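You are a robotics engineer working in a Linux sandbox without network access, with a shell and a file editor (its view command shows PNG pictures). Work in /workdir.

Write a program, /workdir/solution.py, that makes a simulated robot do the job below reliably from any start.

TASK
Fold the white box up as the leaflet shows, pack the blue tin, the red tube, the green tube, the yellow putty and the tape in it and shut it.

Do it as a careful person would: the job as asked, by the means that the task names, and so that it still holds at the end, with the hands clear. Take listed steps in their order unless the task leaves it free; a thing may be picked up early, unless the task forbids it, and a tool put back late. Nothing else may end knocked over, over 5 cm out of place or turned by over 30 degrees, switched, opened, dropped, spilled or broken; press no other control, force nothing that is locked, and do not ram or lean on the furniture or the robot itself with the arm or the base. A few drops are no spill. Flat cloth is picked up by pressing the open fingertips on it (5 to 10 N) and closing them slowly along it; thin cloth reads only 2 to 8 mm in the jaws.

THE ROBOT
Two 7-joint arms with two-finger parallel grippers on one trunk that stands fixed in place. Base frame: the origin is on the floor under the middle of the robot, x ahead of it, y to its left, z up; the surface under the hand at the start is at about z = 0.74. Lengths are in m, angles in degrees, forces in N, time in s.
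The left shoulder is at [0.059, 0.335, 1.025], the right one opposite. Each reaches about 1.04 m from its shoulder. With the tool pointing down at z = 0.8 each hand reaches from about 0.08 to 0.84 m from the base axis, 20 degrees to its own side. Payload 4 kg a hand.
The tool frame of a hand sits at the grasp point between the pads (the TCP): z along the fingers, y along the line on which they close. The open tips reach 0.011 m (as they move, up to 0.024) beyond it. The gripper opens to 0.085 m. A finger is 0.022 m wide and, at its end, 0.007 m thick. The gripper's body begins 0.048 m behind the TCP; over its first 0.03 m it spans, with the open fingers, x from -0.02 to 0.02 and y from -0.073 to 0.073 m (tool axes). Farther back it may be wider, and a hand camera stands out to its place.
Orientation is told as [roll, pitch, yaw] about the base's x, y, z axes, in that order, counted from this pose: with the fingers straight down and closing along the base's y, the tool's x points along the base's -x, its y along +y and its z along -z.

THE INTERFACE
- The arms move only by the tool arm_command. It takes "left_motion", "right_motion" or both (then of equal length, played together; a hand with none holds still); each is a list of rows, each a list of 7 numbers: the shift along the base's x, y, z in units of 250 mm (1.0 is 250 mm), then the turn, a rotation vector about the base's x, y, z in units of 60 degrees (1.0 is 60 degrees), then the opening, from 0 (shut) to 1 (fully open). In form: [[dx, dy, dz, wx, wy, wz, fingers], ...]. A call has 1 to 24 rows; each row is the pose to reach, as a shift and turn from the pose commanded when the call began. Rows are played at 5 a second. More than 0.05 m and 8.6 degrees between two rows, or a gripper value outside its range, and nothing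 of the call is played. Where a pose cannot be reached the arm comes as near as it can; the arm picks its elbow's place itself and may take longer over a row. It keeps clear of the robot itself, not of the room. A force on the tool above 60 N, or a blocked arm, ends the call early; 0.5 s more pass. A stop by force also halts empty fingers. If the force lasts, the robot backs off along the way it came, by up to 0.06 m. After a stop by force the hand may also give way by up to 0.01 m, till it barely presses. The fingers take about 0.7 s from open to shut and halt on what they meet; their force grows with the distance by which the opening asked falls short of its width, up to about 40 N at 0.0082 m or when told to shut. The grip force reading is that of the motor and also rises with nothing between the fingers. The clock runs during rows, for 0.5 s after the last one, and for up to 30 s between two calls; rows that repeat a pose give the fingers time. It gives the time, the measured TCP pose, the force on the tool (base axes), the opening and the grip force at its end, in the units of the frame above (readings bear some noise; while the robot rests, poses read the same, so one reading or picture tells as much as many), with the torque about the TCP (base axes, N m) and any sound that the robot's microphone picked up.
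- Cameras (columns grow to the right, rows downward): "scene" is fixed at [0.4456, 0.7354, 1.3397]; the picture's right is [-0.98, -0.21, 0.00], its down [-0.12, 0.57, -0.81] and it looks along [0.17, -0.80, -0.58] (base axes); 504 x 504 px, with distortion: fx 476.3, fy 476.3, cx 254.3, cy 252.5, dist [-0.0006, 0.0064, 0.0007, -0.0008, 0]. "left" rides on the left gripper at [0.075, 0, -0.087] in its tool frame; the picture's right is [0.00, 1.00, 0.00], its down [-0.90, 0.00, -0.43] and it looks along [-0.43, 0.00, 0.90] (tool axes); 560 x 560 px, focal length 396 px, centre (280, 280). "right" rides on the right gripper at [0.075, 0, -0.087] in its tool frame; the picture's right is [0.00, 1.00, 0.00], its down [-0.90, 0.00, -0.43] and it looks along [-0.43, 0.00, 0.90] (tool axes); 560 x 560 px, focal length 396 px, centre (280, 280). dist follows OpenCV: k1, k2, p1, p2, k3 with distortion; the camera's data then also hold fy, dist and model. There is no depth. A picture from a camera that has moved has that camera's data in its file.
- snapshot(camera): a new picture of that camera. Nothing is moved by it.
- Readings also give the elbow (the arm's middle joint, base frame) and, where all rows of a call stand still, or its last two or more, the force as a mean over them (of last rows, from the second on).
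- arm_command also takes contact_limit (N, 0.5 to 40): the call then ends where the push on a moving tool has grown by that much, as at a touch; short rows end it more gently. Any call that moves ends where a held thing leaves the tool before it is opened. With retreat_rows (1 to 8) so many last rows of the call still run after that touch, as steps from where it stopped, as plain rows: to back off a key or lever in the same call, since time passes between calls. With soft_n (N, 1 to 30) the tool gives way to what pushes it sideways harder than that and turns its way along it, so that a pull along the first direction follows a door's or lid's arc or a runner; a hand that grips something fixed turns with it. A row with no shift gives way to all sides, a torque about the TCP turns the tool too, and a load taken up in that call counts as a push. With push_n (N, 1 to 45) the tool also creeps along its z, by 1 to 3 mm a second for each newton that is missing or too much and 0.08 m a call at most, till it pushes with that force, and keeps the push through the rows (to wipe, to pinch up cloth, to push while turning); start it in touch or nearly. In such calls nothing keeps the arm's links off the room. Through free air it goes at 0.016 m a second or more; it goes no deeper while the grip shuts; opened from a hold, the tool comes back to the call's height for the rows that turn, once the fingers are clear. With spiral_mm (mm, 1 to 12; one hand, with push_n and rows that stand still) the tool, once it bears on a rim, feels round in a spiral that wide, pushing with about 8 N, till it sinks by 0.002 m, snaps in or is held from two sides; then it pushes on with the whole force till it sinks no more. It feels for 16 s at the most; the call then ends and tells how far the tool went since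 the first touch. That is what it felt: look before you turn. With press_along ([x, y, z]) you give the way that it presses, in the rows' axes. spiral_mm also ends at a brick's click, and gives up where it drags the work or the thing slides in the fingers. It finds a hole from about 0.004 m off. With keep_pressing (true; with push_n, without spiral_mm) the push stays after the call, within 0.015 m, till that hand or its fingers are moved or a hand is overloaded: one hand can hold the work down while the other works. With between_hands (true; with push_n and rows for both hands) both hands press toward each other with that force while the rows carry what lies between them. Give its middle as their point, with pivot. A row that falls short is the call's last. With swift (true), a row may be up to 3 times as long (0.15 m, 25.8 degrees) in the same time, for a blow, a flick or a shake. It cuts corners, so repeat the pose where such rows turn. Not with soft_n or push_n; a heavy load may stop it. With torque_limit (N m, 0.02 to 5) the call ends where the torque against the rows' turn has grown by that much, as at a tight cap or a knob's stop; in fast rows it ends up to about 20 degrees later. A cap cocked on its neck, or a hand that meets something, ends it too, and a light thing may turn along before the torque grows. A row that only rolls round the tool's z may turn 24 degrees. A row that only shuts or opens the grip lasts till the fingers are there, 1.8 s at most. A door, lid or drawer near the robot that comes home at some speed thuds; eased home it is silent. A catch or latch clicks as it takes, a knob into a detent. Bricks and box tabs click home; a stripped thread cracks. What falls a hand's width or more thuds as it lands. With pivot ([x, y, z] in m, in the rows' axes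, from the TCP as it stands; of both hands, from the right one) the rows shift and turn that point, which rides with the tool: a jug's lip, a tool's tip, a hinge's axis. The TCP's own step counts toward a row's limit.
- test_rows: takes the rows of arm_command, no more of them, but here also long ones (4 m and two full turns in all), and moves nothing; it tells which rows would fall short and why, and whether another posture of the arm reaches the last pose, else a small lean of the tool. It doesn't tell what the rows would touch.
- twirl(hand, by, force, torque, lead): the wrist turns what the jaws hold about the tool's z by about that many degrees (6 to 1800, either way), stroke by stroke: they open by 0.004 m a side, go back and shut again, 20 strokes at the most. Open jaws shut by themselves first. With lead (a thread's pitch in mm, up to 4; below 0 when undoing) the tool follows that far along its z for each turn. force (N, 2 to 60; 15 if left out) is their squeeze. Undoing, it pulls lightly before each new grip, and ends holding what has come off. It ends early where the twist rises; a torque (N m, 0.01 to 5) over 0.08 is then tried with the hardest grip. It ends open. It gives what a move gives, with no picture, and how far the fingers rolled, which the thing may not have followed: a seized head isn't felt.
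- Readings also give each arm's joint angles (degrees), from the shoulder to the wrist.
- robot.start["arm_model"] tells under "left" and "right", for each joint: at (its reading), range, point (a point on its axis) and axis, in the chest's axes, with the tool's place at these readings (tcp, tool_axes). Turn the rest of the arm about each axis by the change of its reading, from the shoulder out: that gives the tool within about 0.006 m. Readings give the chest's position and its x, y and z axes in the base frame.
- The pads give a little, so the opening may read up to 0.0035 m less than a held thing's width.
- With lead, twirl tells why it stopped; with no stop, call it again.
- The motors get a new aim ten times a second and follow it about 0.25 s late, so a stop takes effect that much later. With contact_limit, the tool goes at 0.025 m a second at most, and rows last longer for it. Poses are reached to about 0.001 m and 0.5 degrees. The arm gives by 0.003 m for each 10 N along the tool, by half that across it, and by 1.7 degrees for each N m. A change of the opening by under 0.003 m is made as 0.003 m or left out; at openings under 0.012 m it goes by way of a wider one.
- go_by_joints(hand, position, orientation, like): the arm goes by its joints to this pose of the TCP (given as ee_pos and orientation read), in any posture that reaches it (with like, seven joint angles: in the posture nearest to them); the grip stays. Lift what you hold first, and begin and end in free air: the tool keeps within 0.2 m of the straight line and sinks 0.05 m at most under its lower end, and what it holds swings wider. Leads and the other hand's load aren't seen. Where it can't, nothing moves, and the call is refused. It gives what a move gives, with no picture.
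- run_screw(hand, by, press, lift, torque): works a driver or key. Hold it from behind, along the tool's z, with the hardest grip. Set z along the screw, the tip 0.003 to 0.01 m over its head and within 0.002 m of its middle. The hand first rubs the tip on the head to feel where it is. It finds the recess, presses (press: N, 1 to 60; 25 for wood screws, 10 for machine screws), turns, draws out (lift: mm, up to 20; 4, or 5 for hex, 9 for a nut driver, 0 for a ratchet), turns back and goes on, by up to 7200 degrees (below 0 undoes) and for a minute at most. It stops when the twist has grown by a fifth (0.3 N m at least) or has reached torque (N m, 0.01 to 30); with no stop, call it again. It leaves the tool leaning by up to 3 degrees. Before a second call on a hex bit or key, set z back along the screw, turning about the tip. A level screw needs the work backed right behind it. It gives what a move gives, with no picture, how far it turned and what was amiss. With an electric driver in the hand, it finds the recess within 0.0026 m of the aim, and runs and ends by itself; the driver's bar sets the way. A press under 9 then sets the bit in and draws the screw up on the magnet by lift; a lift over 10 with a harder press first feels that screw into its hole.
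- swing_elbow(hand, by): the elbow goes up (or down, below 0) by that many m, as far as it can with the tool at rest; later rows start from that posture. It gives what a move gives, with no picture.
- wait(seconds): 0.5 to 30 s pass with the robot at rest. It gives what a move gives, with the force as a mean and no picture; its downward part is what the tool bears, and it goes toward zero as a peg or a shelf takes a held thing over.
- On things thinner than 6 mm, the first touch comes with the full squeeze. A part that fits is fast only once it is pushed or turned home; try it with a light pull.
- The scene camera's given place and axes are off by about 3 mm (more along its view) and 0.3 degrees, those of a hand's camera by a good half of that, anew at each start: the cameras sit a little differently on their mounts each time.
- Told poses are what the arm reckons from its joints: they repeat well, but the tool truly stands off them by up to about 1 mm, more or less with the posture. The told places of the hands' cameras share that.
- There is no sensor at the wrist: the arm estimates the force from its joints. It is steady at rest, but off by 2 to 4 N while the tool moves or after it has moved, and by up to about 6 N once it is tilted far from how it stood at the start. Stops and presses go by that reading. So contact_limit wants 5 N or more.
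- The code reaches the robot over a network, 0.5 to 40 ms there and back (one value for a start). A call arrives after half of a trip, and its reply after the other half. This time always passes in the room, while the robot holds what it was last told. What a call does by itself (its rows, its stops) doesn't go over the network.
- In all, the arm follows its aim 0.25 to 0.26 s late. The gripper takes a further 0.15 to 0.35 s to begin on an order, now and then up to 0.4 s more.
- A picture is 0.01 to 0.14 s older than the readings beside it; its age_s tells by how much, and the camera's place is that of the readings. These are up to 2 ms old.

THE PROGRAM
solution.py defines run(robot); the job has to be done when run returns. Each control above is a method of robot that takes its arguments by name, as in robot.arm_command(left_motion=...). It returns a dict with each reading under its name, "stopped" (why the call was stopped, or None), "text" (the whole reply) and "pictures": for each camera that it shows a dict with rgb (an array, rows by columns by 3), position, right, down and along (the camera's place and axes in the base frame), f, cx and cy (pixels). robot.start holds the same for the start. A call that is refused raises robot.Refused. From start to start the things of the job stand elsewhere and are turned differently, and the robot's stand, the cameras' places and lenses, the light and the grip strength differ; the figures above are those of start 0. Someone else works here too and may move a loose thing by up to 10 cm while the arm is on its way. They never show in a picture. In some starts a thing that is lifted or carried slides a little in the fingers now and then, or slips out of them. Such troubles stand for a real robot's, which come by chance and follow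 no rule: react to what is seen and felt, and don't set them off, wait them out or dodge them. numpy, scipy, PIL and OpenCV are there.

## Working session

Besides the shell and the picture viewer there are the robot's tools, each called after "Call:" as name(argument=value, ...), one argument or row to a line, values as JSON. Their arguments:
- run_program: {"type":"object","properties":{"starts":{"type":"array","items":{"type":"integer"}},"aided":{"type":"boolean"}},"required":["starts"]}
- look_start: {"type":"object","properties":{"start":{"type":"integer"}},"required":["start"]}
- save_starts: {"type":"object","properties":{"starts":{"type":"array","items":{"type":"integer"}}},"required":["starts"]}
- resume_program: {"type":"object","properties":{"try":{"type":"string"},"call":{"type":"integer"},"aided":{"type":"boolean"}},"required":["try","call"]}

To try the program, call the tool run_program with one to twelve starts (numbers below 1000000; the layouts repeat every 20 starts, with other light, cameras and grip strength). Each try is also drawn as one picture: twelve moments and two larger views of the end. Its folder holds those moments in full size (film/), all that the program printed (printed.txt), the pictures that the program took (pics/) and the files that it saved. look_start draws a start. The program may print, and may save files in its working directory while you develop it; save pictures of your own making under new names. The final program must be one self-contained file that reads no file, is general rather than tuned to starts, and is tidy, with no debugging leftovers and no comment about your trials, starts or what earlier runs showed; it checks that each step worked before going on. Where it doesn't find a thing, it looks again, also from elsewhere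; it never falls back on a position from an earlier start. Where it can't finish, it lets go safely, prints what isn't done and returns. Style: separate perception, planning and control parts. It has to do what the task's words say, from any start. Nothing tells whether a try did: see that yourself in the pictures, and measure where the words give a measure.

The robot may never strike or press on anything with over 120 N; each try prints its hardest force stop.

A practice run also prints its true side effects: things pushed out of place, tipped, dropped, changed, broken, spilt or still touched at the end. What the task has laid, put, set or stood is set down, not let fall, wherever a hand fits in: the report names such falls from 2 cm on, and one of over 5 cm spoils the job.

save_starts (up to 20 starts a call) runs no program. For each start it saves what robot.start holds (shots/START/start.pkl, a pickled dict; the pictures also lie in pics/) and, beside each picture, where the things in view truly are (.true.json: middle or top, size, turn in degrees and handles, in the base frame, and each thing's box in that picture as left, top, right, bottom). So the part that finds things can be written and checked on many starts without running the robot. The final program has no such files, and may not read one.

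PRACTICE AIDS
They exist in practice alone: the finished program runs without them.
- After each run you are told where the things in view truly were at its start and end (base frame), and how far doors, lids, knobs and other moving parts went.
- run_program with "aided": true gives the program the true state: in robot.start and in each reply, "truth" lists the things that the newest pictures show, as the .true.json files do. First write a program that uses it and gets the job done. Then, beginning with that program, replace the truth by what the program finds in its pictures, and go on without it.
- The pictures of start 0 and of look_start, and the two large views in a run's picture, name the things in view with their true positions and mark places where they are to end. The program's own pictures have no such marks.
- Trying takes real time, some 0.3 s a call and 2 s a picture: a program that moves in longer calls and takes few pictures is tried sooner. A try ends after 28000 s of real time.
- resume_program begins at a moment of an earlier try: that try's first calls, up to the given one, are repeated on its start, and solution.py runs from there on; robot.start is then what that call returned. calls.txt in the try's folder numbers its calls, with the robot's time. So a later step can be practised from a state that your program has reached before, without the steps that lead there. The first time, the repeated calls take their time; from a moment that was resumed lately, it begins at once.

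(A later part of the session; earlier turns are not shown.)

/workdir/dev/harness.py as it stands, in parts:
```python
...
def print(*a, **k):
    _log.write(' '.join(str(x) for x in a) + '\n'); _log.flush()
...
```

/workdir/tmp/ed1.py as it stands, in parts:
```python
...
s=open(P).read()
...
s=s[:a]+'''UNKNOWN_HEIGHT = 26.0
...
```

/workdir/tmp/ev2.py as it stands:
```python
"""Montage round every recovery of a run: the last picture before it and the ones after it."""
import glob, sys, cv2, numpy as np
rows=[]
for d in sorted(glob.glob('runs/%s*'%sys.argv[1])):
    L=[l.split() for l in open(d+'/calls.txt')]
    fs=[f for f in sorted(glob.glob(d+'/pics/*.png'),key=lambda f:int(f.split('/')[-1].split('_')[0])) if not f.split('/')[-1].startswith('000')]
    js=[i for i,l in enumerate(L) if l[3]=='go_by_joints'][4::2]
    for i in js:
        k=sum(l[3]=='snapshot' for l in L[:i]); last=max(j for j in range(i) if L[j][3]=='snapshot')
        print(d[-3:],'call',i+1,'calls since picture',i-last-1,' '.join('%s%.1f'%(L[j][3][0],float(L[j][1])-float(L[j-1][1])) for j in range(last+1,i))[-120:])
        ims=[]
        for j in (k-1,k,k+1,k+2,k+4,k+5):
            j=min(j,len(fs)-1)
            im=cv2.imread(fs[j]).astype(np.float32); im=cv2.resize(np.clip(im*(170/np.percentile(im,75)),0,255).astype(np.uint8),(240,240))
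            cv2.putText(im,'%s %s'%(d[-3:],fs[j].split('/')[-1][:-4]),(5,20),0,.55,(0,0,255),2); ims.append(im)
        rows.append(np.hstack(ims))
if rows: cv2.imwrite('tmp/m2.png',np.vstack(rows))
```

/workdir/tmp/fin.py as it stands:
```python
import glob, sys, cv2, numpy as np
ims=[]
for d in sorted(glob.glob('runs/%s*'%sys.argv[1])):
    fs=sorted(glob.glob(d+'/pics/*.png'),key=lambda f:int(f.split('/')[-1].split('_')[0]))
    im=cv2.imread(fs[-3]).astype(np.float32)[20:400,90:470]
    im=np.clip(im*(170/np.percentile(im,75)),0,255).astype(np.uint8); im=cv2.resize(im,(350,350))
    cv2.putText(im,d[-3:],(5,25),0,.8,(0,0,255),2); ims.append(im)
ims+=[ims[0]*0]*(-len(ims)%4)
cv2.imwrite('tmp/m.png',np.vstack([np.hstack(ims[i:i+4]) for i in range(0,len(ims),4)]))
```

Call:
run_program(
  starts=[610,611,612,613,614,615,616,617,618,619],
)

```text
start 610: the program ran to its end; ended at 1153 s after 623 calls; force stops 0; side effects: none; picture: runs/089_start610/film.png
truly, at the start (base frame, m): white box middle [0.415, 0.078, 0.741], turned 145.0 degrees; blue tin middle [0.456, 0.4, 0.749], turned -79.0 degrees; white box inside top [0.414, 0.077, 0.742], turned 145.0 degrees; red tube middle [0.348, 0.34, 0.748], turned -34.0 degrees; green tube middle [0.409, -0.335, 0.748], turned 5.0 degrees; yellow putty middle [0.593, -0.205, 0.748], turned 117.0 degrees; tape middle [0.616, -0.332, 0.749], turned 129.0 degrees; white box inner wall middle [0.505, 0.203, 0.741], turned to -0.0 degrees (shut 90.0, open 0.0); white box wall top middle [0.489, 0.182, 0.741], turned to -0.0 degrees (shut 90.0, open 0.0); white box front wall middle [0.473, 0.16, 0.741], turned to -0.0 degrees (shut 90.0, open 0.0); white box right front ear middle [0.389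, 0.222, 0.741], turned to -0.0 degrees (shut 90.0, open 0.0); white box left front ear middle [0.56, 0.1, 0.741], turned to -0.0 degrees (shut 90.0, open 0.0); box leaflet middle [0.711, 0.079, 0.873], turned -101.0 degrees; white box right side middle [0.329, 0.139, 0.741], turned to 0.0 degrees (shut 90.0, open 0.0); white box left lid wing middle [0.378, -0.139, 0.741], turned to 0.0 degrees (shut 90.0, open 0.0); white box left back ear middle [0.443, -0.064, 0.741], turned to 0.0 degrees (shut 90.0, open 0.0)
truly, at the end (base frame, m): white box middle [0.381, 0.087, 0.741], turned -179.0 degrees; white box inside top [0.381, 0.086, 0.742], turned -179.0 degrees; white box wall top middle [0.379, 0.16, 0.79], turned to 86.6 degrees (shut 90.0, open 0.0); white box lid middle [0.381, 0.081, 0.79], turned to 92.6 degrees (shut 90.0, open 0.0); white box lid flap middle [0.38, 0.153, 0.77], turned to 87.1 degrees (shut 90.0, open 0.0); white box inner wall middle [0.38, 0.157, 0.766], turned to 92.5 degrees (shut 90.0, open 0.0); white box front wall middle [0.379, 0.163, 0.766], turned to 89.4 degrees (shut 90.0, open 0.0); white box back wall middle [0.383, 0.01, 0.766], turned to 87.4 degrees (shut 90.0, open 0.0); white box left back ear middle [0.437, 0.015, 0.765], turned to 89.4 degrees (shut 90.0, open 0.0); white box left front ear middle [0.431, 0.161, 0.765], turned to 89.6 degrees (shut 90.0, open 0.0); white box left lid wing middle [0.459, 0.086, 0.771], turned to 87.9 degrees (shut 90.0, open 0.0); white box left side middle [0.462, 0.089, 0.766], turned to 90.1 degrees (shut 90.0, open 0.0); white box right lid wing middle [0.304, 0.082, 0.771], turned to 89.7 degrees (shut 90.0, open 0.0); white box right side middle [0.3, 0.085, 0.766], turned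 to 89.2 degrees (shut 90.0, open 0.0); box leaflet middle [0.711, 0.079, 0.873], turned -101.0 degrees; frame thumb nut middle [0.448, 0.48, 0.746], turned -90.0 degrees
truly, parts that move: white box inner wall turns from 90 (shut) to 0 (open) degrees: -0 at the start, -0 to 123.4 on the way, 92.5 at the end; white box wall top turns from 90 (shut) to 0 (open) degrees: -0 at the start, -4.4 to 91.1 on the way, 86.6 at the end; white box front wall turns from 90 (shut) to 0 (open) degrees: -0 at the start, -2.8 to 90.7 on the way, 89.4 at the end; white box right front ear turns from 90 (shut) to 0 (open) degrees: -0 at the start, -17.1 to 140.4 on the way, 89.6 at the end; white box left front ear turns from 90 (shut) to 0 (open) degrees: -0 at the start, -14.4 to 141.8 on the way, 89.6 at the end; white box right side turns from 90 (shut) to 0 (open) degrees: 0 at the start, 0 to 143.4 on the way, 89.2 at the end; white box left lid wing turns from 90 (shut) to 0 (open) degrees: 0 at the start, 0 to 147.1 on the way, 87.9 at the end; white box left back ear turns from 90 (shut) to 0 (open) degrees: 0 at the start, -14.4 to 152.1 on the way, 89.4 at the end
The box is folded, packed and shut.

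start 611: the program ran to its end; ended at 1120 s after 600 calls; force stops 0; side effects: none; picture: runs/089_start611/film.png
truly, at the start (base frame, m): white box middle [0.557, -0.008, 0.741], turned 179.0 degrees; blue tin middle [0.444, 0.359, 0.749], turned 71.0 degrees; white box inside top [0.557, -0.01, 0.742], turned 179.0 degrees; red tube middle [0.549, 0.207, 0.748], turned -22.0 degrees; green tube middle [0.531, -0.38, 0.748], turned -6.0 degrees; yellow putty middle [0.736, -0.324, 0.748], turned 80.0 degrees; tape middle [0.725, -0.13, 0.749], turned -3.0 degrees; white box inner wall middle [0.561, 0.146, 0.741], turned to -0.0 degrees (shut 90.0, open 0.0); white box wall top middle [0.56, 0.119, 0.741], turned to -0.0 degrees (shut 90.0, open 0.0); white box front wall middle [0.559, 0.092, 0.741], turned to -0.0 degrees (shut 90.0, open 0.0); white box right front ear middle [0.454, 0.096, 0.741], turned to -0.0 degrees (shut 90.0, open 0.0); white box left front ear middle [0.665, 0.091, 0.741], turned to -0.0 degrees (shut 90.0, open 0.0); frame thumb nut middle [0.548, 0.43, 0.746], turned -90.0 degrees; frame thumb nut middle [0.602, 0.43, 0.746], turned -90.0 degrees; white box right lid wing middle [0.456, -0.205, 0.741], turned to 0.0 degrees (shut 90.0, open 0.0); frame thumb nut middle [0.656, 0.43, 0.746], turned -90.0 degrees
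truly, at the end (base frame, m): white box middle [0.462, 0.085, 0.741], turned -178.0 degrees; white box inside top [0.462, 0.084, 0.742], turned -178.0 degrees; white box wall top middle [0.46, 0.158, 0.79], turned to 85.1 degrees (shut 90.0, open 0.0); white box lid middle [0.463, 0.079, 0.79], turned to 92.0 degrees (shut 90.0, open 0.0); white box lid flap middle [0.461, 0.151, 0.771], turned to 87.6 degrees (shut 90.0, open 0.0); white box inner wall middle [0.461, 0.155, 0.766], turned to 94.0 degrees (shut 90.0, open 0.0); white box front wall middle [0.46, 0.161, 0.766], turned to 89.4 degrees (shut 90.0, open 0.0); white box back wall middle [0.464, 0.008, 0.766], turned to 87.4 degrees (shut 90.0, open 0.0); white box left back ear middle [0.519, 0.014, 0.765], turned to 89.4 degrees (shut 90.0, open 0.0); white box left front ear middle [0.513, 0.159, 0.766], turned to 89.6 degrees (shut 90.0, open 0.0); white box left lid wing middle [0.54, 0.084, 0.772], turned to 88.4 degrees (shut 90.0, open 0.0); white box right lid wing middle [0.385, 0.08, 0.772], turned to 90.7 degrees (shut 90.0, open 0.0); white box left side middle [0.544, 0.087, 0.766], turned to 89.7 degrees (shut 90.0, open 0.0); white box right side middle [0.381, 0.083, 0.766], turned to 89.1 degrees (shut 90.0, open 0.0); frame thumb nut middle [0.548, 0.43, 0.746], turned -90.0 degrees; frame thumb nut middle [0.602, 0.43, 0.746], turned -90.0 degrees
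truly, parts that move: white box inner wall turns from 90 (shut) to 0 (open) degrees: -0 at the start, -0 to 122.8 on the way, 94 at the end; white box wall top turns from 90 (shut) to 0 (open) degrees: -0 at the start, -3 to 90.3 on the way, 85.1 at the end; white box front wall turns from 90 (shut) to 0 (open) degrees: -0 at the start, -1.7 to 91.3 on the way, 89.4 at the end; white box right front ear turns from 90 (shut) to 0 (open) degrees: -0 at the start, -18 to 143.1 on the way, 89.6 at the end; white box left front ear turns from 90 (shut) to 0 (open) degrees: -0 at the start, -14.2 to 141.2 on the way, 89.6 at the end; white box right lid wing turns from 90 (shut) to 0 (open) degrees: 0 at the start, 0 to 152.3 on the way, 90.7 at the end; white box right back ear turns from 90 (shut) to 0 (open) degrees: 0 at the start, -18 to 152.2 on the way, 89.5 at the end; white box lid turns from 90 (shut) to 0 (open) degrees: 0 at the start, -1.1 to 92 on the way, 92 at the end
The box is folded, packed and shut.

start 612: the program ran to its end; ended at 1162 s after 644 calls; force stops 0; side effects: none; picture: runs/089_start612/film.png
truly, at the start (base frame, m): white box middle [0.611, -0.002, 0.741], turned 150.0 degrees; blue tin middle [0.67, 0.273, 0.749], turned -171.0 degrees; white box inside top [0.61, -0.003, 0.742], turned 150.0 degrees; red tube middle [0.517, 0.154, 0.748], turned 13.0 degrees; green tube middle [0.567, -0.352, 0.748], turned 19.0 degrees; yellow putty middle [0.67, -0.228, 0.748], turned 57.0 degrees; tape middle [0.77, -0.19, 0.749], turned -126.0 degrees; white box right front ear middle [0.571, 0.139, 0.741], turned to -0.0 degrees (shut 90.0, open 0.0); white box right side middle [0.52, 0.051, 0.741], turned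 to -0.0 degrees (shut 90.0, open 0.0); white box front wall middle [0.661, 0.085, 0.741], turned to -0.0 degrees (shut 90.0, open 0.0); white box wall top middle [0.675, 0.108, 0.741], turned to -0.0 degrees (shut 90.0, open 0.0); white box inner wall middle [0.688, 0.132, 0.741], turned to -0.0 degrees (shut 90.0, open 0.0); white box right lid wing middle [0.429, -0.126, 0.741], turned to 0.0 degrees (shut 90.0, open 0.0); white box lid flap middle [0.468, -0.25, 0.741], turned to 0.0 degrees (shut 90.0, open 0.0); white box lid middle [0.513, -0.171, 0.741], turned to 0.0 degrees (shut 90.0, open 0.0); white box right back ear middle [0.47, -0.035, 0.741], turned to 0.0 degrees (shut 90.0, open 0.0)
truly, at the end (base frame, m): white box middle [0.511, 0.089, 0.741], turned -178.0 degrees; white box inside top [0.511, 0.087, 0.742], turned -178.0 degrees; white box wall top middle [0.508, 0.162, 0.79], turned to 82.8 degrees (shut 90.0, open 0.0); white box lid middle [0.511, 0.082, 0.791], turned to 91.8 degrees (shut 90.0, open 0.0); white box lid flap middle [0.509, 0.154, 0.772], turned to 87.9 degrees (shut 90.0, open 0.0); white box inner wall middle [0.508, 0.158, 0.767], turned to 96.2 degrees (shut 90.0, open 0.0); white box front wall middle [0.508, 0.164, 0.766], turned to 89.4 degrees (shut 90.0, open 0.0); white box back wall middle [0.513, 0.012, 0.766], turned to 87.4 degrees (shut 90.0, open 0.0); white box left back ear middle [0.568, 0.017, 0.766], turned to 89.4 degrees (shut 90.0, open 0.0); white box left front ear middle [0.561, 0.163, 0.766], turned to 89.6 degrees (shut 90.0, open 0.0); white box left lid wing middle [0.588, 0.088, 0.772], turned to 88.1 degrees (shut 90.0, open 0.0); white box right lid wing middle [0.433, 0.083, 0.772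], turned to 90.3 degrees (shut 90.0, open 0.0); white box left side middle [0.592, 0.091, 0.766], turned to 89.1 degrees (shut 90.0, open 0.0); white box right side middle [0.429, 0.086, 0.766], turned to 89.1 degrees (shut 90.0, open 0.0); frame thumb nut middle [0.598, 0.43, 0.746], turned -90.0 degrees; cream window mount middle [0.503, 0.493, 0.755], turned -90.0 degrees
truly, parts that move: white box right front ear turns from 90 (shut) to 0 (open) degrees: -0 at the start, -11.4 to 142.9 on the way, 89.6 at the end; white box right side turns from 90 (shut) to 0 (open) degrees: -0 at the start, -0 to 141.3 on the way, 89.1 at the end; white box front wall turns from 90 (shut) to 0 (open) degrees: -0 at the start, -1.8 to 91.3 on the way, 89.4 at the end; white box wall top turns from 90 (shut) to 0 (open) degrees: -0 at the start, -3.1 to 87.8 on the way, 82.8 at the end; white box inner wall turns from 90 (shut) to 0 (open) degrees: -0 at the start, -0 to 123.5 on the way, 96.2 at the end; white box right lid wing turns from 90 (shut) to 0 (open) degrees: 0 at the start, 0 to 151.2 on the way, 90.3 at the end; white box lid flap turns from 90 (shut) to 0 (open) degrees: 0 at the start, 0 to 106.9 on the way, 87.9 at the end; white box lid turns from 90 (shut) to 0 (open) degrees: 0 at the start, -1 to 91.8 on the way, 91.8 at the end
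The box is folded, packed and shut.

start 613: the program ran to its end; ended at 1176 s after 651 calls; force stops 0; side effects: none; picture: runs/089_start613/film.png
truly, at the start (base frame, m): white box middle [0.551, 0.04, 0.741], turned -177.0 degrees; blue tin middle [0.665, 0.322, 0.749], turned -44.0 degrees; white box inside top [0.551, 0.039, 0.742], turned -177.0 degrees; red tube middle [0.529, 0.265, 0.748], turned -1.0 degrees; green tube middle [0.476, -0.318, 0.748], turned -4.0 degrees; yellow putty middle [0.703, -0.338, 0.748], turned -33.0 degrees; tape middle [0.599, -0.453, 0.749], turned 1.0 degrees; white box inner wall middle [0.543, 0.194, 0.741], turned to -0.0 degrees (shut 90.0, open 0.0); white box wall top middle [0.544, 0.167, 0.741], turned to -0.0 degrees (shut 90.0, open 0.0); white box front wall middle [0.546, 0.14, 0.741], turned to -0.0 degrees (shut 90.0, open 0.0); white box right front ear middle [0.44, 0.136, 0.741], turned to -0.0 degrees (shut 90.0, open 0.0); white box left front ear middle [0.651, 0.148, 0.741], turned to -0.0 degrees (shut 90.0, open 0.0); white box right side middle [0.446, 0.035, 0.741], turned to -0.0 degrees (shut 90.0, open 0.0); white box lid flap middle [0.567, -0.246, 0.741], turned to 0.0 degrees (shut 90.0, open 0.0); white box right lid wing middle [0.466, -0.163, 0.741], turned to 0.0 degrees (shut 90.0, open 0.0); white box left side middle [0.657, 0.046, 0.741], turned to -0.0 degrees (shut 90.0, open 0.0)
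truly, at the end (base frame, m): white box middle [0.512, 0.089, 0.741], turned -177.0 degrees; white box inside top [0.512, 0.088, 0.742], turned -177.0 degrees; white box wall top middle [0.508, 0.162, 0.79], turned to 85.3 degrees (shut 90.0, open 0.0); white box lid middle [0.512, 0.083, 0.79], turned to 92.4 degrees (shut 90.0, open 0.0); white box lid flap middle [0.509, 0.155, 0.77], turned to 87.3 degrees (shut 90.0, open 0.0); white box inner wall middle [0.509, 0.159, 0.766], turned to 93.8 degrees (shut 90.0, open 0.0); white box front wall middle [0.508, 0.165, 0.766], turned to 89.4 degrees (shut 90.0, open 0.0); white box back wall middle [0.515, 0.012, 0.766], turned to 87.4 degrees (shut 90.0, open 0.0); white box left back ear middle [0.57, 0.019, 0.766], turned to 89.5 degrees (shut 90.0, open 0.0); white box left front ear middle [0.561, 0.164, 0.766], turned to 89.6 degrees (shut 90.0, open 0.0); white box left lid wing middle [0.589, 0.089, 0.771], turned to 88.9 degrees (shut 90.0, open 0.0); white box right lid wing middle [0.435, 0.083, 0.771], turned to 90.4 degrees (shut 90.0, open 0.0); white box left side middle [0.593, 0.093, 0.766], turned to 89.2 degrees (shut 90.0, open 0.0); white box right side middle [0.43, 0.085, 0.766], turned to 89.2 degrees (shut 90.0, open 0.0); frame thumb nut middle [0.652, 0.43, 0.746], turned -90.0 degrees; cream window mount middle [0.503, 0.493, 0.755], turned -90.0 degrees
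truly, parts that move: white box inner wall turns from 90 (shut) to 0 (open) degrees: -0 at the start, -0 to 123.6 on the way, 93.8 at the end; white box wall top turns from 90 (shut) to 0 (open) degrees: -0 at the start, -3.4 to 90.2 on the way, 85.3 at the end; white box front wall turns from 90 (shut) to 0 (open) degrees: -0 at the start, -1.9 to 91 on the way, 89.4 at the end; white box right front ear turns from 90 (shut) to 0 (open) degrees: -0 at the start, -12 to 144.3 on the way, 89.6 at the end; white box left front ear turns from 90 (shut) to 0 (open) degrees: -0 at the start, -14.7 to 141.3 on the way, 89.6 at the end; white box right side turns from 90 (shut) to 0 (open) degrees: -0 at the start, -0 to 141.6 on the way, 89.2 at the end; white box lid flap turns from 90 (shut) to 0 (open) degrees: 0 at the start, 0 to 110.3 on the way, 87.3 at the end; white box right lid wing turns from 90 (shut) to 0 (open) degrees: 0 at the start, 0 to 152.1 on the way, 90.4 at the end
The box is folded, packed and shut.

start 614: the program ran to its end; ended at 1162 s after 640 calls; force stops 0; side effects: none; picture: runs/089_start614/film.png
truly, at the start (base frame, m): white box middle [0.505, 0.094, 0.741], turned 133.0 degrees; blue tin middle [0.373, 0.259, 0.749], turned 163.0 degrees; white box inside top [0.504, 0.093, 0.742], turned 133.0 degrees; red tube middle [0.537, 0.378, 0.748], turned -18.0 degrees; green tube middle [0.508, -0.301, 0.748], turned 15.0 degrees; yellow putty middle [0.692, -0.235, 0.748], turned 8.0 degrees; tape middle [0.41, -0.211, 0.749], turned 95.0 degrees; white box left lid wing middle [0.425, -0.112, 0.741], turned to 0.0 degrees (shut 90.0, open 0.0); white box left back ear middle [0.504, -0.051, 0.741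], turned to 0.0 degrees (shut 90.0, open 0.0); white box right front ear middle [0.508, 0.241, 0.741], turned to -0.0 degrees (shut 90.0, open 0.0); white box right side middle [0.433, 0.171, 0.741], turned to 0.0 degrees (shut 90.0, open 0.0); white box front wall middle [0.578, 0.162, 0.741], turned to -0.0 degrees (shut 90.0, open 0.0); white box lid middle [0.362, -0.039, 0.741], turned to -0.0 degrees (shut 90.0, open 0.0); white box left side middle [0.577, 0.017, 0.741], turned to -0.0 degrees (shut 90.0, open 0.0); white box wall top middle [0.598, 0.181, 0.741], turned to -0.0 degrees (shut 90.0, open 0.0); white box inner wall middle [0.618, 0.199, 0.741], turned to -0.0 degrees (shut 90.0, open 0.0)
truly, at the end (base frame, m): white box middle [0.411, 0.088, 0.741], turned -178.0 degrees; white box inside top [0.411, 0.087, 0.742], turned -178.0 degrees; white box wall top middle [0.408, 0.161, 0.79], turned to 85.5 degrees (shut 90.0, open 0.0); white box lid middle [0.411, 0.082, 0.79], turned to 92.4 degrees (shut 90.0, open 0.0); white box lid flap middle [0.409, 0.154, 0.77], turned to 87.2 degrees (shut 90.0, open 0.0); white box inner wall middle [0.408, 0.158, 0.766], turned to 93.7 degrees (shut 90.0, open 0.0); white box front wall middle [0.408, 0.164, 0.766], turned to 89.4 degrees (shut 90.0, open 0.0); white box back wall middle [0.413, 0.012, 0.766], turned to 87.4 degrees (shut 90.0, open 0.0); white box left back ear middle [0.468, 0.017, 0.765], turned to 89.4 degrees (shut 90.0, open 0.0); white box left front ear middle [0.46, 0.163, 0.766], turned to 89.6 degrees (shut 90.0, open 0.0); white box left lid wing middle [0.488, 0.088, 0.771], turned to 89.1 degrees (shut 90.0, open 0.0); white box right lid wing middle [0.334, 0.083, 0.771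], turned to 90.4 degrees (shut 90.0, open 0.0); white box left side middle [0.492, 0.091, 0.766], turned to 89.8 degrees (shut 90.0, open 0.0); white box right side middle [0.329, 0.086, 0.766], turned to 89.2 degrees (shut 90.0, open 0.0)
truly, parts that move: white box left lid wing turns from 90 (shut) to 0 (open) degrees: 0 at the start, 0 to 149.6 on the way, 89.1 at the end; white box left back ear turns from 90 (shut) to 0 (open) degrees: 0 at the start, -14.6 to 150.2 on the way, 89.4 at the end; white box right front ear turns from 90 (shut) to 0 (open) degrees: -0 at the start, -14.9 to 143.8 on the way, 89.6 at the end; white box right side turns from 90 (shut) to 0 (open) degrees: 0 at the start, 0 to 143 on the way, 89.2 at the end; white box front wall turns from 90 (shut) to 0 (open) degrees: -0 at the start, -1.8 to 90.7 on the way, 89.4 at the end; white box lid turns from 90 (shut) to 0 (open) degrees: -0 at the start, -0.6 to 92.4 on the way, 92.4 at the end; white box left side turns from 90 (shut) to 0 (open) degrees: -0 at the start, -0 to 142.9 on the way, 89.8 at the end; white box wall top turns from 90 (shut) to 0 (open) degrees: -0 at the start, -3.2 to 90.5 on the way, 85.5 at the end
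The box is folded, packed and shut.

start 615: the program ran to its end; ended at 1251 s after 684 calls; force stops 0; side effects: none; picture: runs/089_start615/film.png
truly, at the start (base frame, m): white box middle [0.675, 0.008, 0.741], turned 143.0 degrees; blue tin middle [0.672, 0.226, 0.749], turned 132.0 degrees; white box inside top [0.674, 0.007, 0.742], turned 143.0 degrees; red tube middle [0.556, 0.215, 0.748], turned -19.0 degrees; green tube middle [0.544, -0.317, 0.748], turned 8.0 degrees; yellow putty middle [0.646, -0.398, 0.748], turned -97.0 degrees; tape middle [0.739, -0.224, 0.749], turned -85.0 degrees; white box lid flap middle [0.502, -0.22, 0.741], turned to 0.0 degrees (shut 90.0, open 0.0); white box lid middle [0.557, -0.148, 0.741], turned to 0.0 degrees (shut 90.0, open 0.0); white box right side middle [0.591, 0.072, 0.741], turned to -0.0 degrees (shut 90.0, open 0.0); white box right front ear middle [0.652, 0.153, 0.741], turned to -0.0 degrees (shut 90.0, open 0.0); white box left lid wing middle [0.632, -0.208, 0.741], turned to 0.0 degrees (shut 90.0, open 0.0); white box right lid wing middle [0.479, -0.092, 0.741], turned to 0.0 degrees (shut 90.0, open 0.0); frame thumb nut middle [0.598, 0.38, 0.746], turned -90.0 degrees; white box right back ear middle [0.531, -0.007, 0.741], turned to 0.0 degrees (shut 90.0, open 0.0); frame thumb nut middle [0.652, 0.38, 0.746], turned -90.0 degrees
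truly, at the end (base frame, m): white box middle [0.511, 0.087, 0.741], turned -178.0 degrees; white box inside top [0.511, 0.086, 0.742], turned -178.0 degrees; white box wall top middle [0.508, 0.16, 0.79], turned to 82.6 degrees (shut 90.0, open 0.0); white box lid middle [0.511, 0.081, 0.79], turned to 92.2 degrees (shut 90.0, open 0.0); white box lid flap middle [0.509, 0.153, 0.771], turned to 87.5 degrees (shut 90.0, open 0.0); white box inner wall middle [0.508, 0.157, 0.767], turned to 96.5 degrees (shut 90.0, open 0.0); white box front wall middle [0.508, 0.163, 0.766], turned to 89.5 degrees (shut 90.0, open 0.0); white box back wall middle [0.513, 0.01, 0.766], turned to 87.4 degrees (shut 90.0, open 0.0); white box left back ear middle [0.568, 0.016, 0.766], turned to 89.4 degrees (shut 90.0, open 0.0); white box left front ear middle [0.561, 0.162, 0.766], turned to 89.6 degrees (shut 90.0, open 0.0); white box left lid wing middle [0.588, 0.087, 0.772], turned to 90.3 degrees (shut 90.0, open 0.0); white box right lid wing middle [0.434, 0.081, 0.772], turned to 90.4 degrees (shut 90.0, open 0.0); white box left side middle [0.592, 0.09, 0.766], turned to 89.2 degrees (shut 90.0, open 0.0); white box right side middle [0.429, 0.084, 0.766], turned to 89.1 degrees (shut 90.0, open 0.0); frame thumb nut middle [0.598, 0.38, 0.746], turned -90.0 degrees; frame thumb nut middle [0.652, 0.38, 0.746], turned -90.0 degrees
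truly, parts that move: white box lid flap turns from 90 (shut) to 0 (open) degrees: 0 at the start, 0 to 108.3 on the way, 87.5 at the end; white box lid turns from 90 (shut) to 0 (open) degrees: 0 at the start, -1 to 92.2 on the way, 92.2 at the end; white box right side turns from 90 (shut) to 0 (open) degrees: -0 at the start, -0 to 142.1 on the way, 89.1 at the end; white box right front ear turns from 90 (shut) to 0 (open) degrees: -0 at the start, -13.3 to 142.6 on the way, 89.6 at the end; white box left lid wing turns from 90 (shut) to 0 (open) degrees: 0 at the start, 0 to 151.1 on the way, 90.3 at the end; white box right lid wing turns from 90 (shut) to 0 (open) degrees: 0 at the start, 0 to 151.3 on the way, 90.4 at the end; white box right back ear turns from 90 (shut) to 0 (open) degrees: 0 at the start, -13.3 to 153.3 on the way, 89.7 at the end; white box back wall turns from 90 (shut) to 0 (open) degrees: -0 at the start, -2.4 to 90.5 on the way, 87.4 at the end
The box is folded, packed and shut.

start 616: the program ran to its end; ended at 1335 s after 759 calls; force stops 0; side effects: none; picture: runs/089_start616/film.png
truly, at the start (base frame, m): white box middle [0.551, 0.129, 0.741], turned -18.0 degrees; blue tin middle [0.36, 0.273, 0.749], turned 99.0 degrees; white box inside top [0.552, 0.13, 0.742], turned -18.0 degrees; red tube middle [0.546, 0.428, 0.748], turned 2.0 degrees; green tube middle [0.458, -0.073, 0.748], turned 34.0 degrees; yellow putty middle [0.667, -0.252, 0.748], turned 38.0 degrees; tape middle [0.42, -0.267, 0.749], turned 46.0 degrees; white box left back ear middle [0.482, 0.256, 0.741], turned to 0.0 degrees (shut 90.0, open 0.0); white box left side middle [0.451, 0.162, 0.741], turned to -0.0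 degrees (shut 90.0, open 0.0); white box back wall middle [0.583, 0.224, 0.741], turned to -0.0 degrees (shut 90.0, open 0.0); white box left lid wing middle [0.522, 0.347, 0.741], turned to 0.0 degrees (shut 90.0, open 0.0); white box lid middle [0.612, 0.314, 0.741], turned to 0.0 degrees (shut 90.0, open 0.0); white box left front ear middle [0.419, 0.065, 0.741], turned to -0.0 degrees (shut 90.0, open 0.0); white box inner wall middle [0.503, -0.018, 0.741], turned to -0.0 degrees (shut 90.0, open 0.0); white box front wall middle [0.52, 0.034, 0.741], turned to -0.0 degrees (shut 90.0, open 0.0); white box right back ear middle [0.682, 0.19, 0.741], turned to 0.0 degrees (shut 90.0, open 0.0)
truly, at the end (base frame, m): white box middle [0.409, -0.086, 0.741], turned 0.0 degrees; white box inside top [0.409, -0.085, 0.742], turned 0.0 degrees; white box wall top middle [0.409, -0.159, 0.79], turned to 84.2 degrees (shut 90.0, open 0.0); white box lid middle [0.409, -0.08, 0.79], turned to 92.1 degrees (shut 90.0, open 0.0); white box lid flap middle [0.409, -0.152, 0.771], turned to 87.5 degrees (shut 90.0, open 0.0); white box inner wall middle [0.409, -0.156, 0.766], turned to 94.9 degrees (shut 90.0, open 0.0); white box front wall middle [0.409, -0.162, 0.766], turned to 89.4 degrees (shut 90.0, open 0.0); white box back wall middle [0.409, -0.009, 0.766], turned to 87.4 degrees (shut 90.0, open 0.0); white box right back ear middle [0.464, -0.013, 0.766], turned to 89.4 degrees (shut 90.0, open 0.0); white box right front ear middle [0.462, -0.159, 0.766], turned to 89.6 degrees (shut 90.0, open 0.0); white box right lid wing middle [0.487, -0.083, 0.772], turned to 88.2 degrees (shut 90.0, open 0.0); white box left lid wing middle [0.331, -0.083, 0.772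], turned to 89.2 degrees (shut 90.0, open 0.0); white box right side middle [0.491, -0.086, 0.766], turned to 89.3 degrees (shut 90.0, open 0.0); white box left side middle [0.327, -0.086, 0.766], turned to 89.1 degrees (shut 90.0, open 0.0); easel upright middle [0.477, -0.365, 0.748], turned -90.0 degrees; easel upright middle [0.477, -0.417, 0.748], turned -90.0 degrees
truly, parts that move: white box left back ear turns from 90 (shut) to 0 (open) degrees: 0 at the start, -15 to 152.3 on the way, 89.5 at the end; white box left side turns from 90 (shut) to 0 (open) degrees: -0 at the start, -0 to 143 on the way, 89.1 at the end; white box back wall turns from 90 (shut) to 0 (open) degrees: -0 at the start, -1.7 to 90.5 on the way, 87.4 at the end; white box left lid wing turns from 90 (shut) to 0 (open) degrees: 0 at the start, 0 to 149.7 on the way, 89.2 at the end; white box lid turns from 90 (shut) to 0 (open) degrees: 0 at the start, -1 to 92.1 on the way, 92.1 at the end; white box left front ear turns from 90 (shut) to 0 (open) degrees: -0 at the start, -15.3 to 143.3 on the way, 89.6 at the end; white box inner wall turns from 90 (shut) to 0 (open) degrees: -0 at the start, -0 to 123.3 on the way, 94.9 at the end; white box front wall turns from 90 (shut) to 0 (open) degrees: -0 at the start, -1.8 to 91 on the way, 89.4 at the end
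The box is folded, packed and shut.

start 617: the program ran to its end; ended at 1201 s after 656 calls; force stops 0; side effects: none; picture: runs/089_start617/film.png
truly, at the start (base frame, m): white box middle [0.536, 0.029, 0.741], turned -163.0 degrees; blue tin middle [0.723, 0.296, 0.749], turned 109.0 degrees; white box inside top [0.537, 0.028, 0.742], turned -163.0 degrees; red tube middle [0.552, 0.289, 0.748], turned -3.0 degrees; green tube middle [0.56, -0.368, 0.748], turned 8.0 degrees; yellow putty middle [0.75, -0.231, 0.748], turned 96.0 degrees; tape middle [0.772, -0.11, 0.749], turned -129.0 degrees; white box inner wall middle [0.493, 0.177, 0.741], turned to -0.0 degrees (shut 90.0, open 0.0); white box wall top middle [0.5, 0.151, 0.741], turned to -0.0 degrees (shut 90.0, open 0.0); white box front wall middle [0.508, 0.125, 0.741], turned to -0.0 degrees (shut 90.0, open 0.0); white box left front ear middle [0.608, 0.157, 0.741], turned to -0.0 degrees (shut 90.0, open 0.0); white box right lid wing middle [0.501, -0.189, 0.741], turned to 0.0 degrees (shut 90.0, open 0.0); white box lid flap middle [0.618, -0.245, 0.741], turned to 0.0 degrees (shut 90.0, open 0.0); white box right front ear middle [0.406, 0.097, 0.741], turned to -0.0 degrees (shut 90.0, open 0.0); white box lid middle [0.592, -0.158, 0.741], turned to 0.0 degrees (shut 90.0, open 0.0); white box left side middle [0.638, 0.059, 0.741], turned to -0.0 degrees (shut 90.0, open 0.0)
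truly, at the end (base frame, m): white box middle [0.462, 0.089, 0.741], turned -178.0 degrees; white box inside top [0.462, 0.087, 0.742], turned -178.0 degrees; white box wall top middle [0.459, 0.161, 0.79], turned to 83.2 degrees (shut 90.0, open 0.0); white box lid middle [0.462, 0.082, 0.79], turned to 91.9 degrees (shut 90.0, open 0.0); white box lid flap middle [0.459, 0.154, 0.771], turned to 87.7 degrees (shut 90.0, open 0.0); white box inner wall middle [0.459, 0.158, 0.767], turned to 95.9 degrees (shut 90.0, open 0.0); white box front wall middle [0.459, 0.164, 0.766], turned to 89.4 degrees (shut 90.0, open 0.0); white box back wall middle [0.465, 0.012, 0.766], turned to 87.6 degrees (shut 90.0, open 0.0); white box left back ear middle [0.52, 0.018, 0.766], turned to 89.4 degrees (shut 90.0, open 0.0); white box left front ear middle [0.511, 0.164, 0.766], turned to 89.6 degrees (shut 90.0, open 0.0); white box left lid wing middle [0.54, 0.089, 0.772], turned to 88.4 degrees (shut 90.0, open 0.0); white box right lid wing middle [0.385, 0.082, 0.772], turned to 89.6 degrees (shut 90.0, open 0.0); white box left side middle [0.543, 0.092, 0.766], turned to 89.6 degrees (shut 90.0, open 0.0); white box right side middle [0.38, 0.085, 0.766], turned to 89.1 degrees (shut 90.0, open 0.0); frame thumb nut middle [0.548, 0.43, 0.746], turned -90.0 degrees; cream window mount middle [0.453, 0.493, 0.755], turned -90.0 degrees
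truly, parts that move: white box inner wall turns from 90 (shut) to 0 (open) degrees: -0 at the start, -0 to 124.2 on the way, 95.9 at the end; white box wall top turns from 90 (shut) to 0 (open) degrees: -0 at the start, -3 to 88.5 on the way, 83.2 at the end; white box front wall turns from 90 (shut) to 0 (open) degrees: -0 at the start, -1.7 to 90.7 on the way, 89.4 at the end; white box left front ear turns from 90 (shut) to 0 (open) degrees: -0 at the start, -13.6 to 140.6 on the way, 89.6 at the end; white box right lid wing turns from 90 (shut) to 0 (open) degrees: 0 at the start, 0 to 151.5 on the way, 89.6 at the end; white box lid flap turns from 90 (shut) to 0 (open) degrees: 0 at the start, 0 to 108.3 on the way, 87.7 at the end; white box right front ear turns from 90 (shut) to 0 (open) degrees: -0 at the start, -17.3 to 142.6 on the way, 89.6 at the end; white box lid turns from 90 (shut) to 0 (open) degrees: 0 at the start, -0.9 to 91.9 on the way, 91.9 at the end
The box is folded, packed and shut.

start 618: the program ran to its end; ended at 1261 s after 700 calls; force stops 0; side effects: none; picture: runs/089_start618/film.png
truly, at the start (base frame, m): white box middle [0.58, 0.115, 0.741], turned 166.0 degrees; blue tin middle [0.678, 0.314, 0.749], turned 13.0 degrees; white box inside top [0.579, 0.113, 0.742], turned 166.0 degrees; red tube middle [0.561, 0.33, 0.748], turned -36.0 degrees; green tube middle [0.515, -0.257, 0.748], turned 25.0 degrees; yellow putty middle [0.643, -0.217, 0.748], turned -23.0 degrees; tape middle [0.742, -0.082, 0.749], turned -68.0 degrees; white box lid flap middle [0.511, -0.164, 0.741], turned to 0.0 degrees (shut 90.0, open 0.0); white box right front ear middle [0.502, 0.239, 0.741], turned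 to -0.0 degrees (shut 90.0, open 0.0); white box lid middle [0.533, -0.075, 0.741], turned to 0.0 degrees (shut 90.0, open 0.0); white box right side middle [0.477, 0.14, 0.741], turned to -0.0 degrees (shut 90.0, open 0.0); white box wall top middle [0.61, 0.238, 0.741], turned to -0.0 degrees (shut 90.0, open 0.0); white box front wall middle [0.604, 0.212, 0.741], turned to -0.0 degrees (shut 90.0, open 0.0); white box inner wall middle [0.616, 0.264, 0.741], turned to -0.0 degrees (shut 90.0, open 0.0); white box left lid wing middle [0.625, -0.101, 0.741], turned to 0.0 degrees (shut 90.0, open 0.0); white box right lid wing middle [0.439, -0.055, 0.741], turned to 0.0 degrees (shut 90.0, open 0.0)
truly, at the end (base frame, m): white box middle [0.512, 0.087, 0.741], turned -178.0 degrees; white box inside top [0.512, 0.085, 0.742], turned -178.0 degrees; white box wall top middle [0.51, 0.16, 0.79], turned to 83.8 degrees (shut 90.0, open 0.0); white box lid middle [0.512, 0.08, 0.789], turned to 93.0 degrees (shut 90.0, open 0.0); white box lid flap middle [0.51, 0.152, 0.769], turned to 86.8 degrees (shut 90.0, open 0.0); white box inner wall middle [0.51, 0.156, 0.766], turned to 95.3 degrees (shut 90.0, open 0.0); white box back wall middle [0.514, 0.01, 0.766], turned to 87.5 degrees (shut 90.0, open 0.0); white box front wall middle [0.51, 0.162, 0.766], turned to 89.4 degrees (shut 90.0, open 0.0); white box left back ear middle [0.569, 0.015, 0.766], turned to 89.5 degrees (shut 90.0, open 0.0); white box left front ear middle [0.562, 0.161, 0.766], turned to 89.6 degrees (shut 90.0, open 0.0); white box left lid wing middle [0.59, 0.086, 0.77], turned to 88.7 degrees (shut 90.0, open 0.0); white box left side middle [0.594, 0.089, 0.766], turned to 89.2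 degrees (shut 90.0, open 0.0); white box right lid wing middle [0.435, 0.081, 0.77], turned to 90.2 degrees (shut 90.0, open 0.0); white box right side middle [0.43, 0.084, 0.766], turned to 89.2 degrees (shut 90.0, open 0.0); frame thumb nut middle [0.598, 0.48, 0.746], turned -90.0 degrees; frame thumb nut middle [0.652, 0.48, 0.746], turned -90.0 degrees
truly, parts that move: white box lid flap turns from 90 (shut) to 0 (open) degrees: 0 at the start, 0 to 107.5 on the way, 86.8 at the end; white box right front ear turns from 90 (shut) to 0 (open) degrees: -0 at the start, -13 to 143.5 on the way, 89.6 at the end; white box lid turns from 90 (shut) to 0 (open) degrees: 0 at the start, -1 to 93 on the way, 93 at the end; white box right side turns from 90 (shut) to 0 (open) degrees: -0 at the start, -0 to 142.1 on the way, 89.2 at the end; white box wall top turns from 90 (shut) to 0 (open) degrees: -0 at the start, -1.9 to 88.1 on the way, 83.8 at the end; white box front wall turns from 90 (shut) to 0 (open) degrees: -0 at the start, -1.3 to 90.7 on the way, 89.4 at the end; white box inner wall turns from 90 (shut) to 0 (open) degrees: -0 at the start, -0 to 123.8 on the way, 95.3 at the end; white box left lid wing turns from 90 (shut) to 0 (open) degrees: 0 at the start, 0 to 149 on the way, 88.7 at the end
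The box is folded, packed and shut.

start 619: the program ran to its end; ended at 1172 s after 632 calls; force stops 0; side effects: none; picture: runs/089_start619/film.png
truly, at the start (base frame, m): white box middle [0.426, -0.009, 0.741], turned -152.0 degrees; blue tin middle [0.615, 0.348, 0.749], turned -59.0 degrees; white box inside top [0.427, -0.01, 0.742], turned -152.0 degrees; red tube middle [0.418, 0.253, 0.748], turned -15.0 degrees; green tube middle [0.417, -0.396, 0.748], turned -28.0 degrees; yellow putty middle [0.607, -0.405, 0.748], turned 179.0 degrees; tape middle [0.67, -0.261, 0.749], turned -63.0 degrees; white box lid flap middle [0.562, -0.261, 0.741], turned to 0.0 degrees (shut 90.0, open 0.0); white box lid middle [0.519, -0.181, 0.741], turned to 0.0 degrees (shut 90.0, open 0.0); white box right lid wing middle [0.436, -0.229, 0.741], turned to 0.0 degrees (shut 90.0, open 0.0); white box left lid wing middle [0.605, -0.138, 0.741], turned to 0.0 degrees (shut 90.0, open 0.0); white box left front ear middle [0.471, 0.131, 0.741], turned to -0.0 degrees (shut 90.0, open 0.0); white box front wall middle [0.379, 0.079, 0.741], turned to -0.0 degrees (shut 90.0, open 0.0); white box left side middle [0.519, 0.041, 0.741], turned to -0.0 degrees (shut 90.0, open 0.0); white box wall top middle [0.366, 0.103, 0.741], turned to -0.0 degrees (shut 90.0, open 0.0); white box inner wall middle [0.354, 0.127, 0.741], turned to -0.0 degrees (shut 90.0, open 0.0)
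truly, at the end (base frame, m): white box middle [0.408, 0.087, 0.741], turned 179.0 degrees; white box inside top [0.408, 0.086, 0.742], turned 179.0 degrees; white box wall top middle [0.409, 0.16, 0.79], turned to 86.1 degrees (shut 90.0, open 0.0); white box lid middle [0.408, 0.081, 0.791], turned to 91.9 degrees (shut 90.0, open 0.0); white box lid flap middle [0.409, 0.153, 0.772], turned to 87.7 degrees (shut 90.0, open 0.0); white box inner wall middle [0.409, 0.157, 0.766], turned to 93.1 degrees (shut 90.0, open 0.0); white box front wall middle [0.409, 0.163, 0.766], turned to 89.4 degrees (shut 90.0, open 0.0); white box back wall middle [0.407, 0.011, 0.766], turned to 87.4 degrees (shut 90.0, open 0.0); white box left back ear middle [0.462, 0.014, 0.765], turned to 89.4 degrees (shut 90.0, open 0.0); white box left front ear middle [0.461, 0.16, 0.766], turned to 89.6 degrees (shut 90.0, open 0.0); white box left lid wing middle [0.486, 0.084, 0.772], turned to 87.8 degrees (shut 90.0, open 0.0); white box right lid wing middle [0.33, 0.085, 0.772], turned to 89.4 degrees (shut 90.0, open 0.0); white box left side middle [0.489, 0.087, 0.766], turned to 89.7 degrees (shut 90.0, open 0.0); white box right side middle [0.326, 0.088, 0.766], turned to 89.1 degrees (shut 90.0, open 0.0); box leaflet middle [0.731, 0.074, 0.873], turned -92.0 degrees; frame thumb nut middle [0.498, 0.43, 0.746], turned -90.0 degrees
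truly, parts that move: white box lid flap turns from 90 (shut) to 0 (open) degrees: 0 at the start, 0 to 108 on the way, 87.7 at the end; white box lid turns from 90 (shut) to 0 (open) degrees: 0 at the start, -0.8 to 91.9 on the way, 91.9 at the end; white box right lid wing turns from 90 (shut) to 0 (open) degrees: 0 at the start, 0 to 150.4 on the way, 89.4 at the end; white box left lid wing turns from 90 (shut) to 0 (open) degrees: 0 at the start, 0 to 147.5 on the way, 87.8 at the end; white box left front ear turns from 90 (shut) to 0 (open) degrees: -0 at the start, -13.6 to 141.1 on the way, 89.6 at the end; white box front wall turns from 90 (shut) to 0 (open) degrees: -0 at the start, -1.8 to 90.7 on the way, 89.4 at the end; white box left side turns from 90 (shut) to 0 (open) degrees: -0 at the start, -0 to 142.4 on the way, 89.7 at the end; white box wall top turns from 90 (shut) to 0 (open) degrees: -0 at the start, -3.3 to 91.2 on the way, 86.1 at the end
The box is folded, packed and shut.
```

```bash
cd /workdir && cmp solution.py tmp/final_089.py && cmp solution.py runs/089_start619/solution.py && echo same; python3 tmp/fin.py 089; python3 tmp/ev2.py 089; python3 -c "
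import cv2
for n in ('m','m2'):
    im=cv2.imread('tmp/%s.png'%n); cv2.imwrite('tmp/%s_s.png'%n, cv2.resize(im,None,fx=.75,fy=.75,interpolation=cv2.INTER_AREA)); print(im.shape)"
```

```text
same
612 call 531 calls since picture 10 a1.2 a1.7 a1.5 a1.2 a3.3 a1.6 a1.5 a1.2 a1.0 a1.8
613 call 493 calls since picture 7 a1.4 a1.7 a1.5 a2.5 a1.9 a1.5 a1.1
616 call 558 calls since picture 10 a1.9 a2.4 a1.8 a1.1 a4.5 a1.8 a1.5 a1.1 a1.3 a1.5
616 call 623 calls since picture 7 a1.2 a1.9 a1.6 a1.6 a1.7 a1.5 a1.1
616 call 665 calls since picture 9 a1.8 a1.9 a1.7 a1.1 a1.9 a1.5 a1.3 a2.2 a1.2
617 call 528 calls since picture 10 a1.3 a1.8 a1.7 a1.1 a3.8 a1.7 a1.5 a1.2 a1.4 a1.6
619 call 521 calls since picture 9 a1.2 a1.8 a1.7 a1.2 a3.7 a1.5 a1.1 a1.4 a2.2
(1050, 1400, 3)
(1680, 1440, 3)
```

View /workdir/tmp/m_s.png

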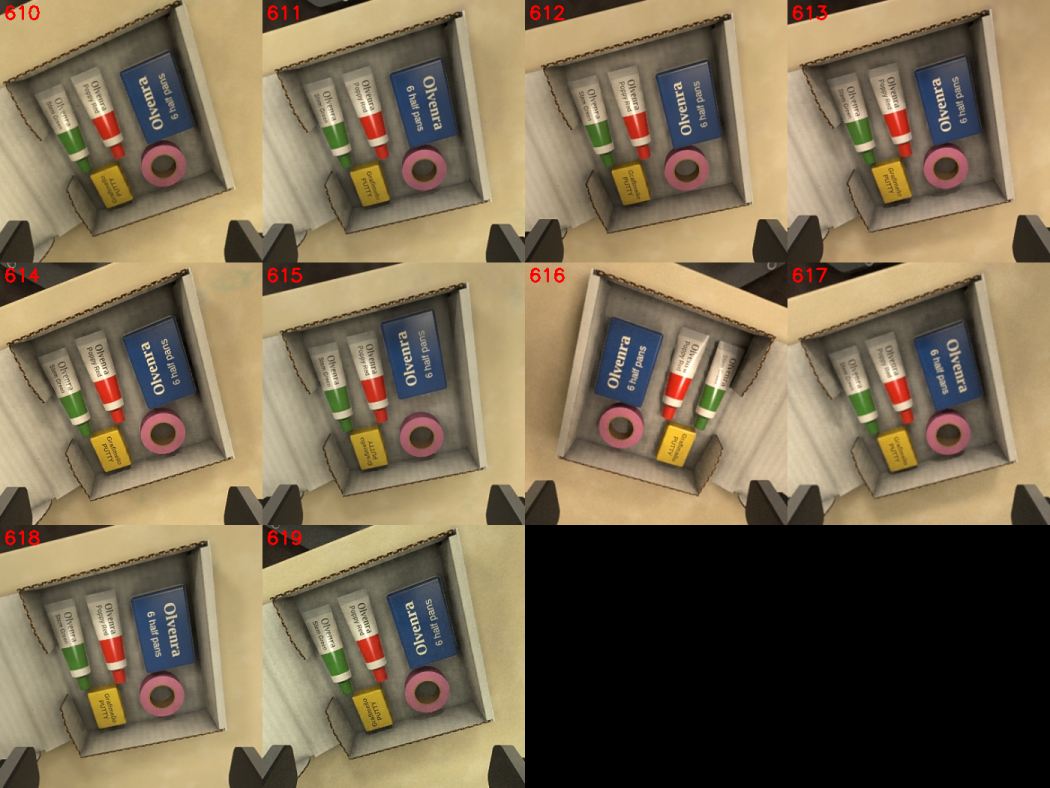

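View /workdir/tmp/m2_s.png

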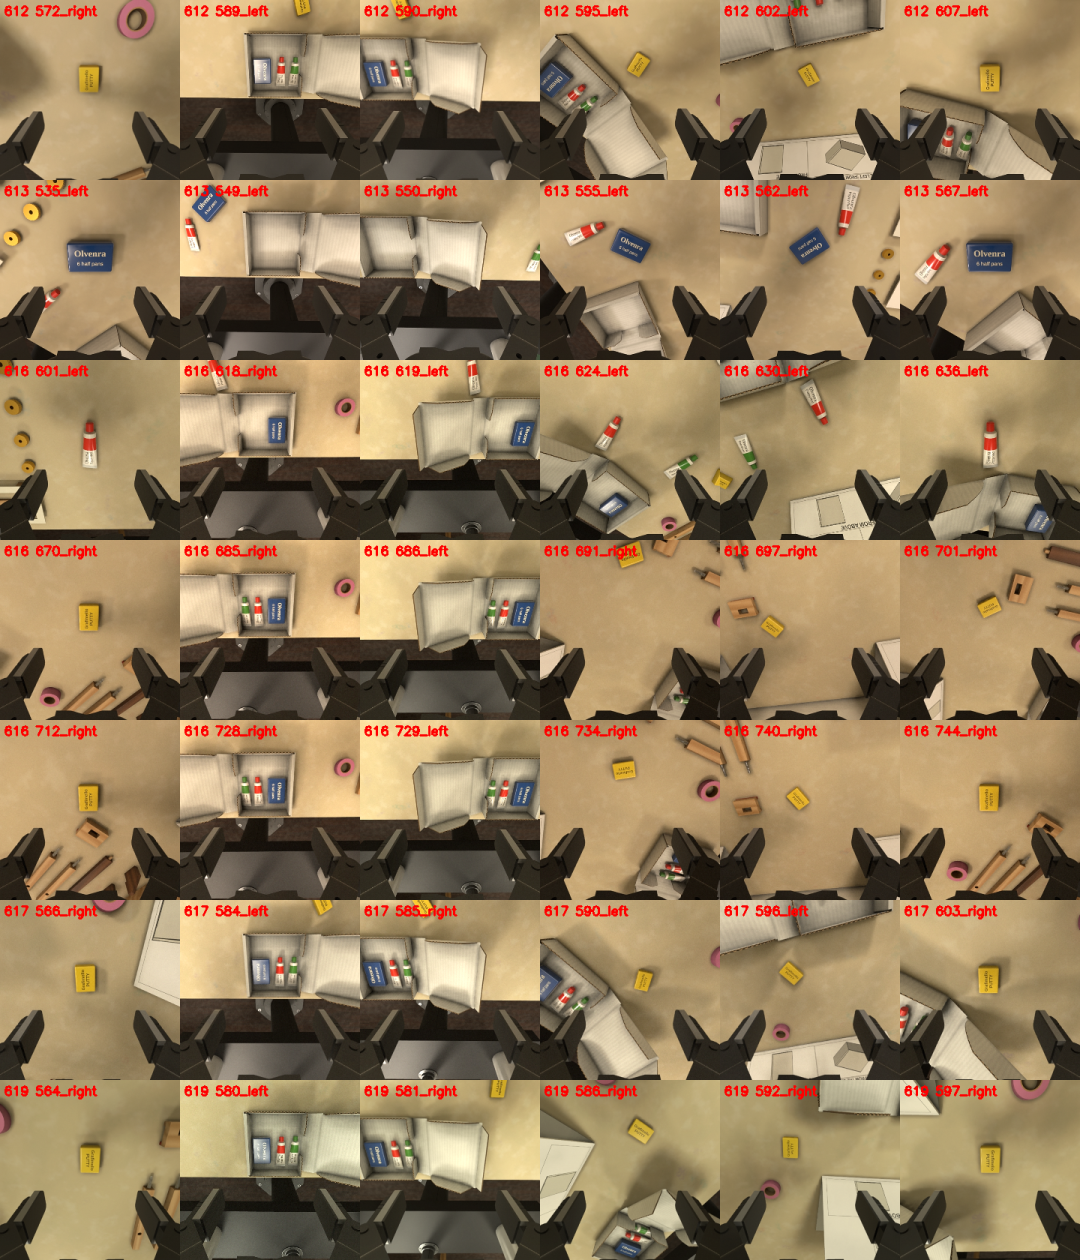

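```bash
cd /workdir && sed -n 517,524p runs/089_start617/calls.txt; cat > solution.py <<'E'
def run(robot):
    r = robot.start
    print(r['stopped'])
    for k in ('right_ee_pos', 'right_contact_force', 'right_width', 'right_grasp_force'): print(k, r[k])
    print([l for l in r['text'].split('\n') if 'heard' in l])
    for t in robot.snapshot(camera='scene')['truth']:
        if t['name'] in ('white box', 'yellow putty', 'white box left lid wing', 'white box left side', 'white box back wall', 'white box left back ear'):
            print(t['name'], t['centre'], t.get('yaw'), t.get('now'))
    robot.snapshot(camera='right')
E
```

```text
517 968.3 s snapshot
518 969.6 s arm_command
519 971.4 s arm_command
520 973.1 s arm_command
521 974.2 s arm_command
522 978.0 s arm_command
523 979.7 s arm_command
524 981.2 s arm_command
```

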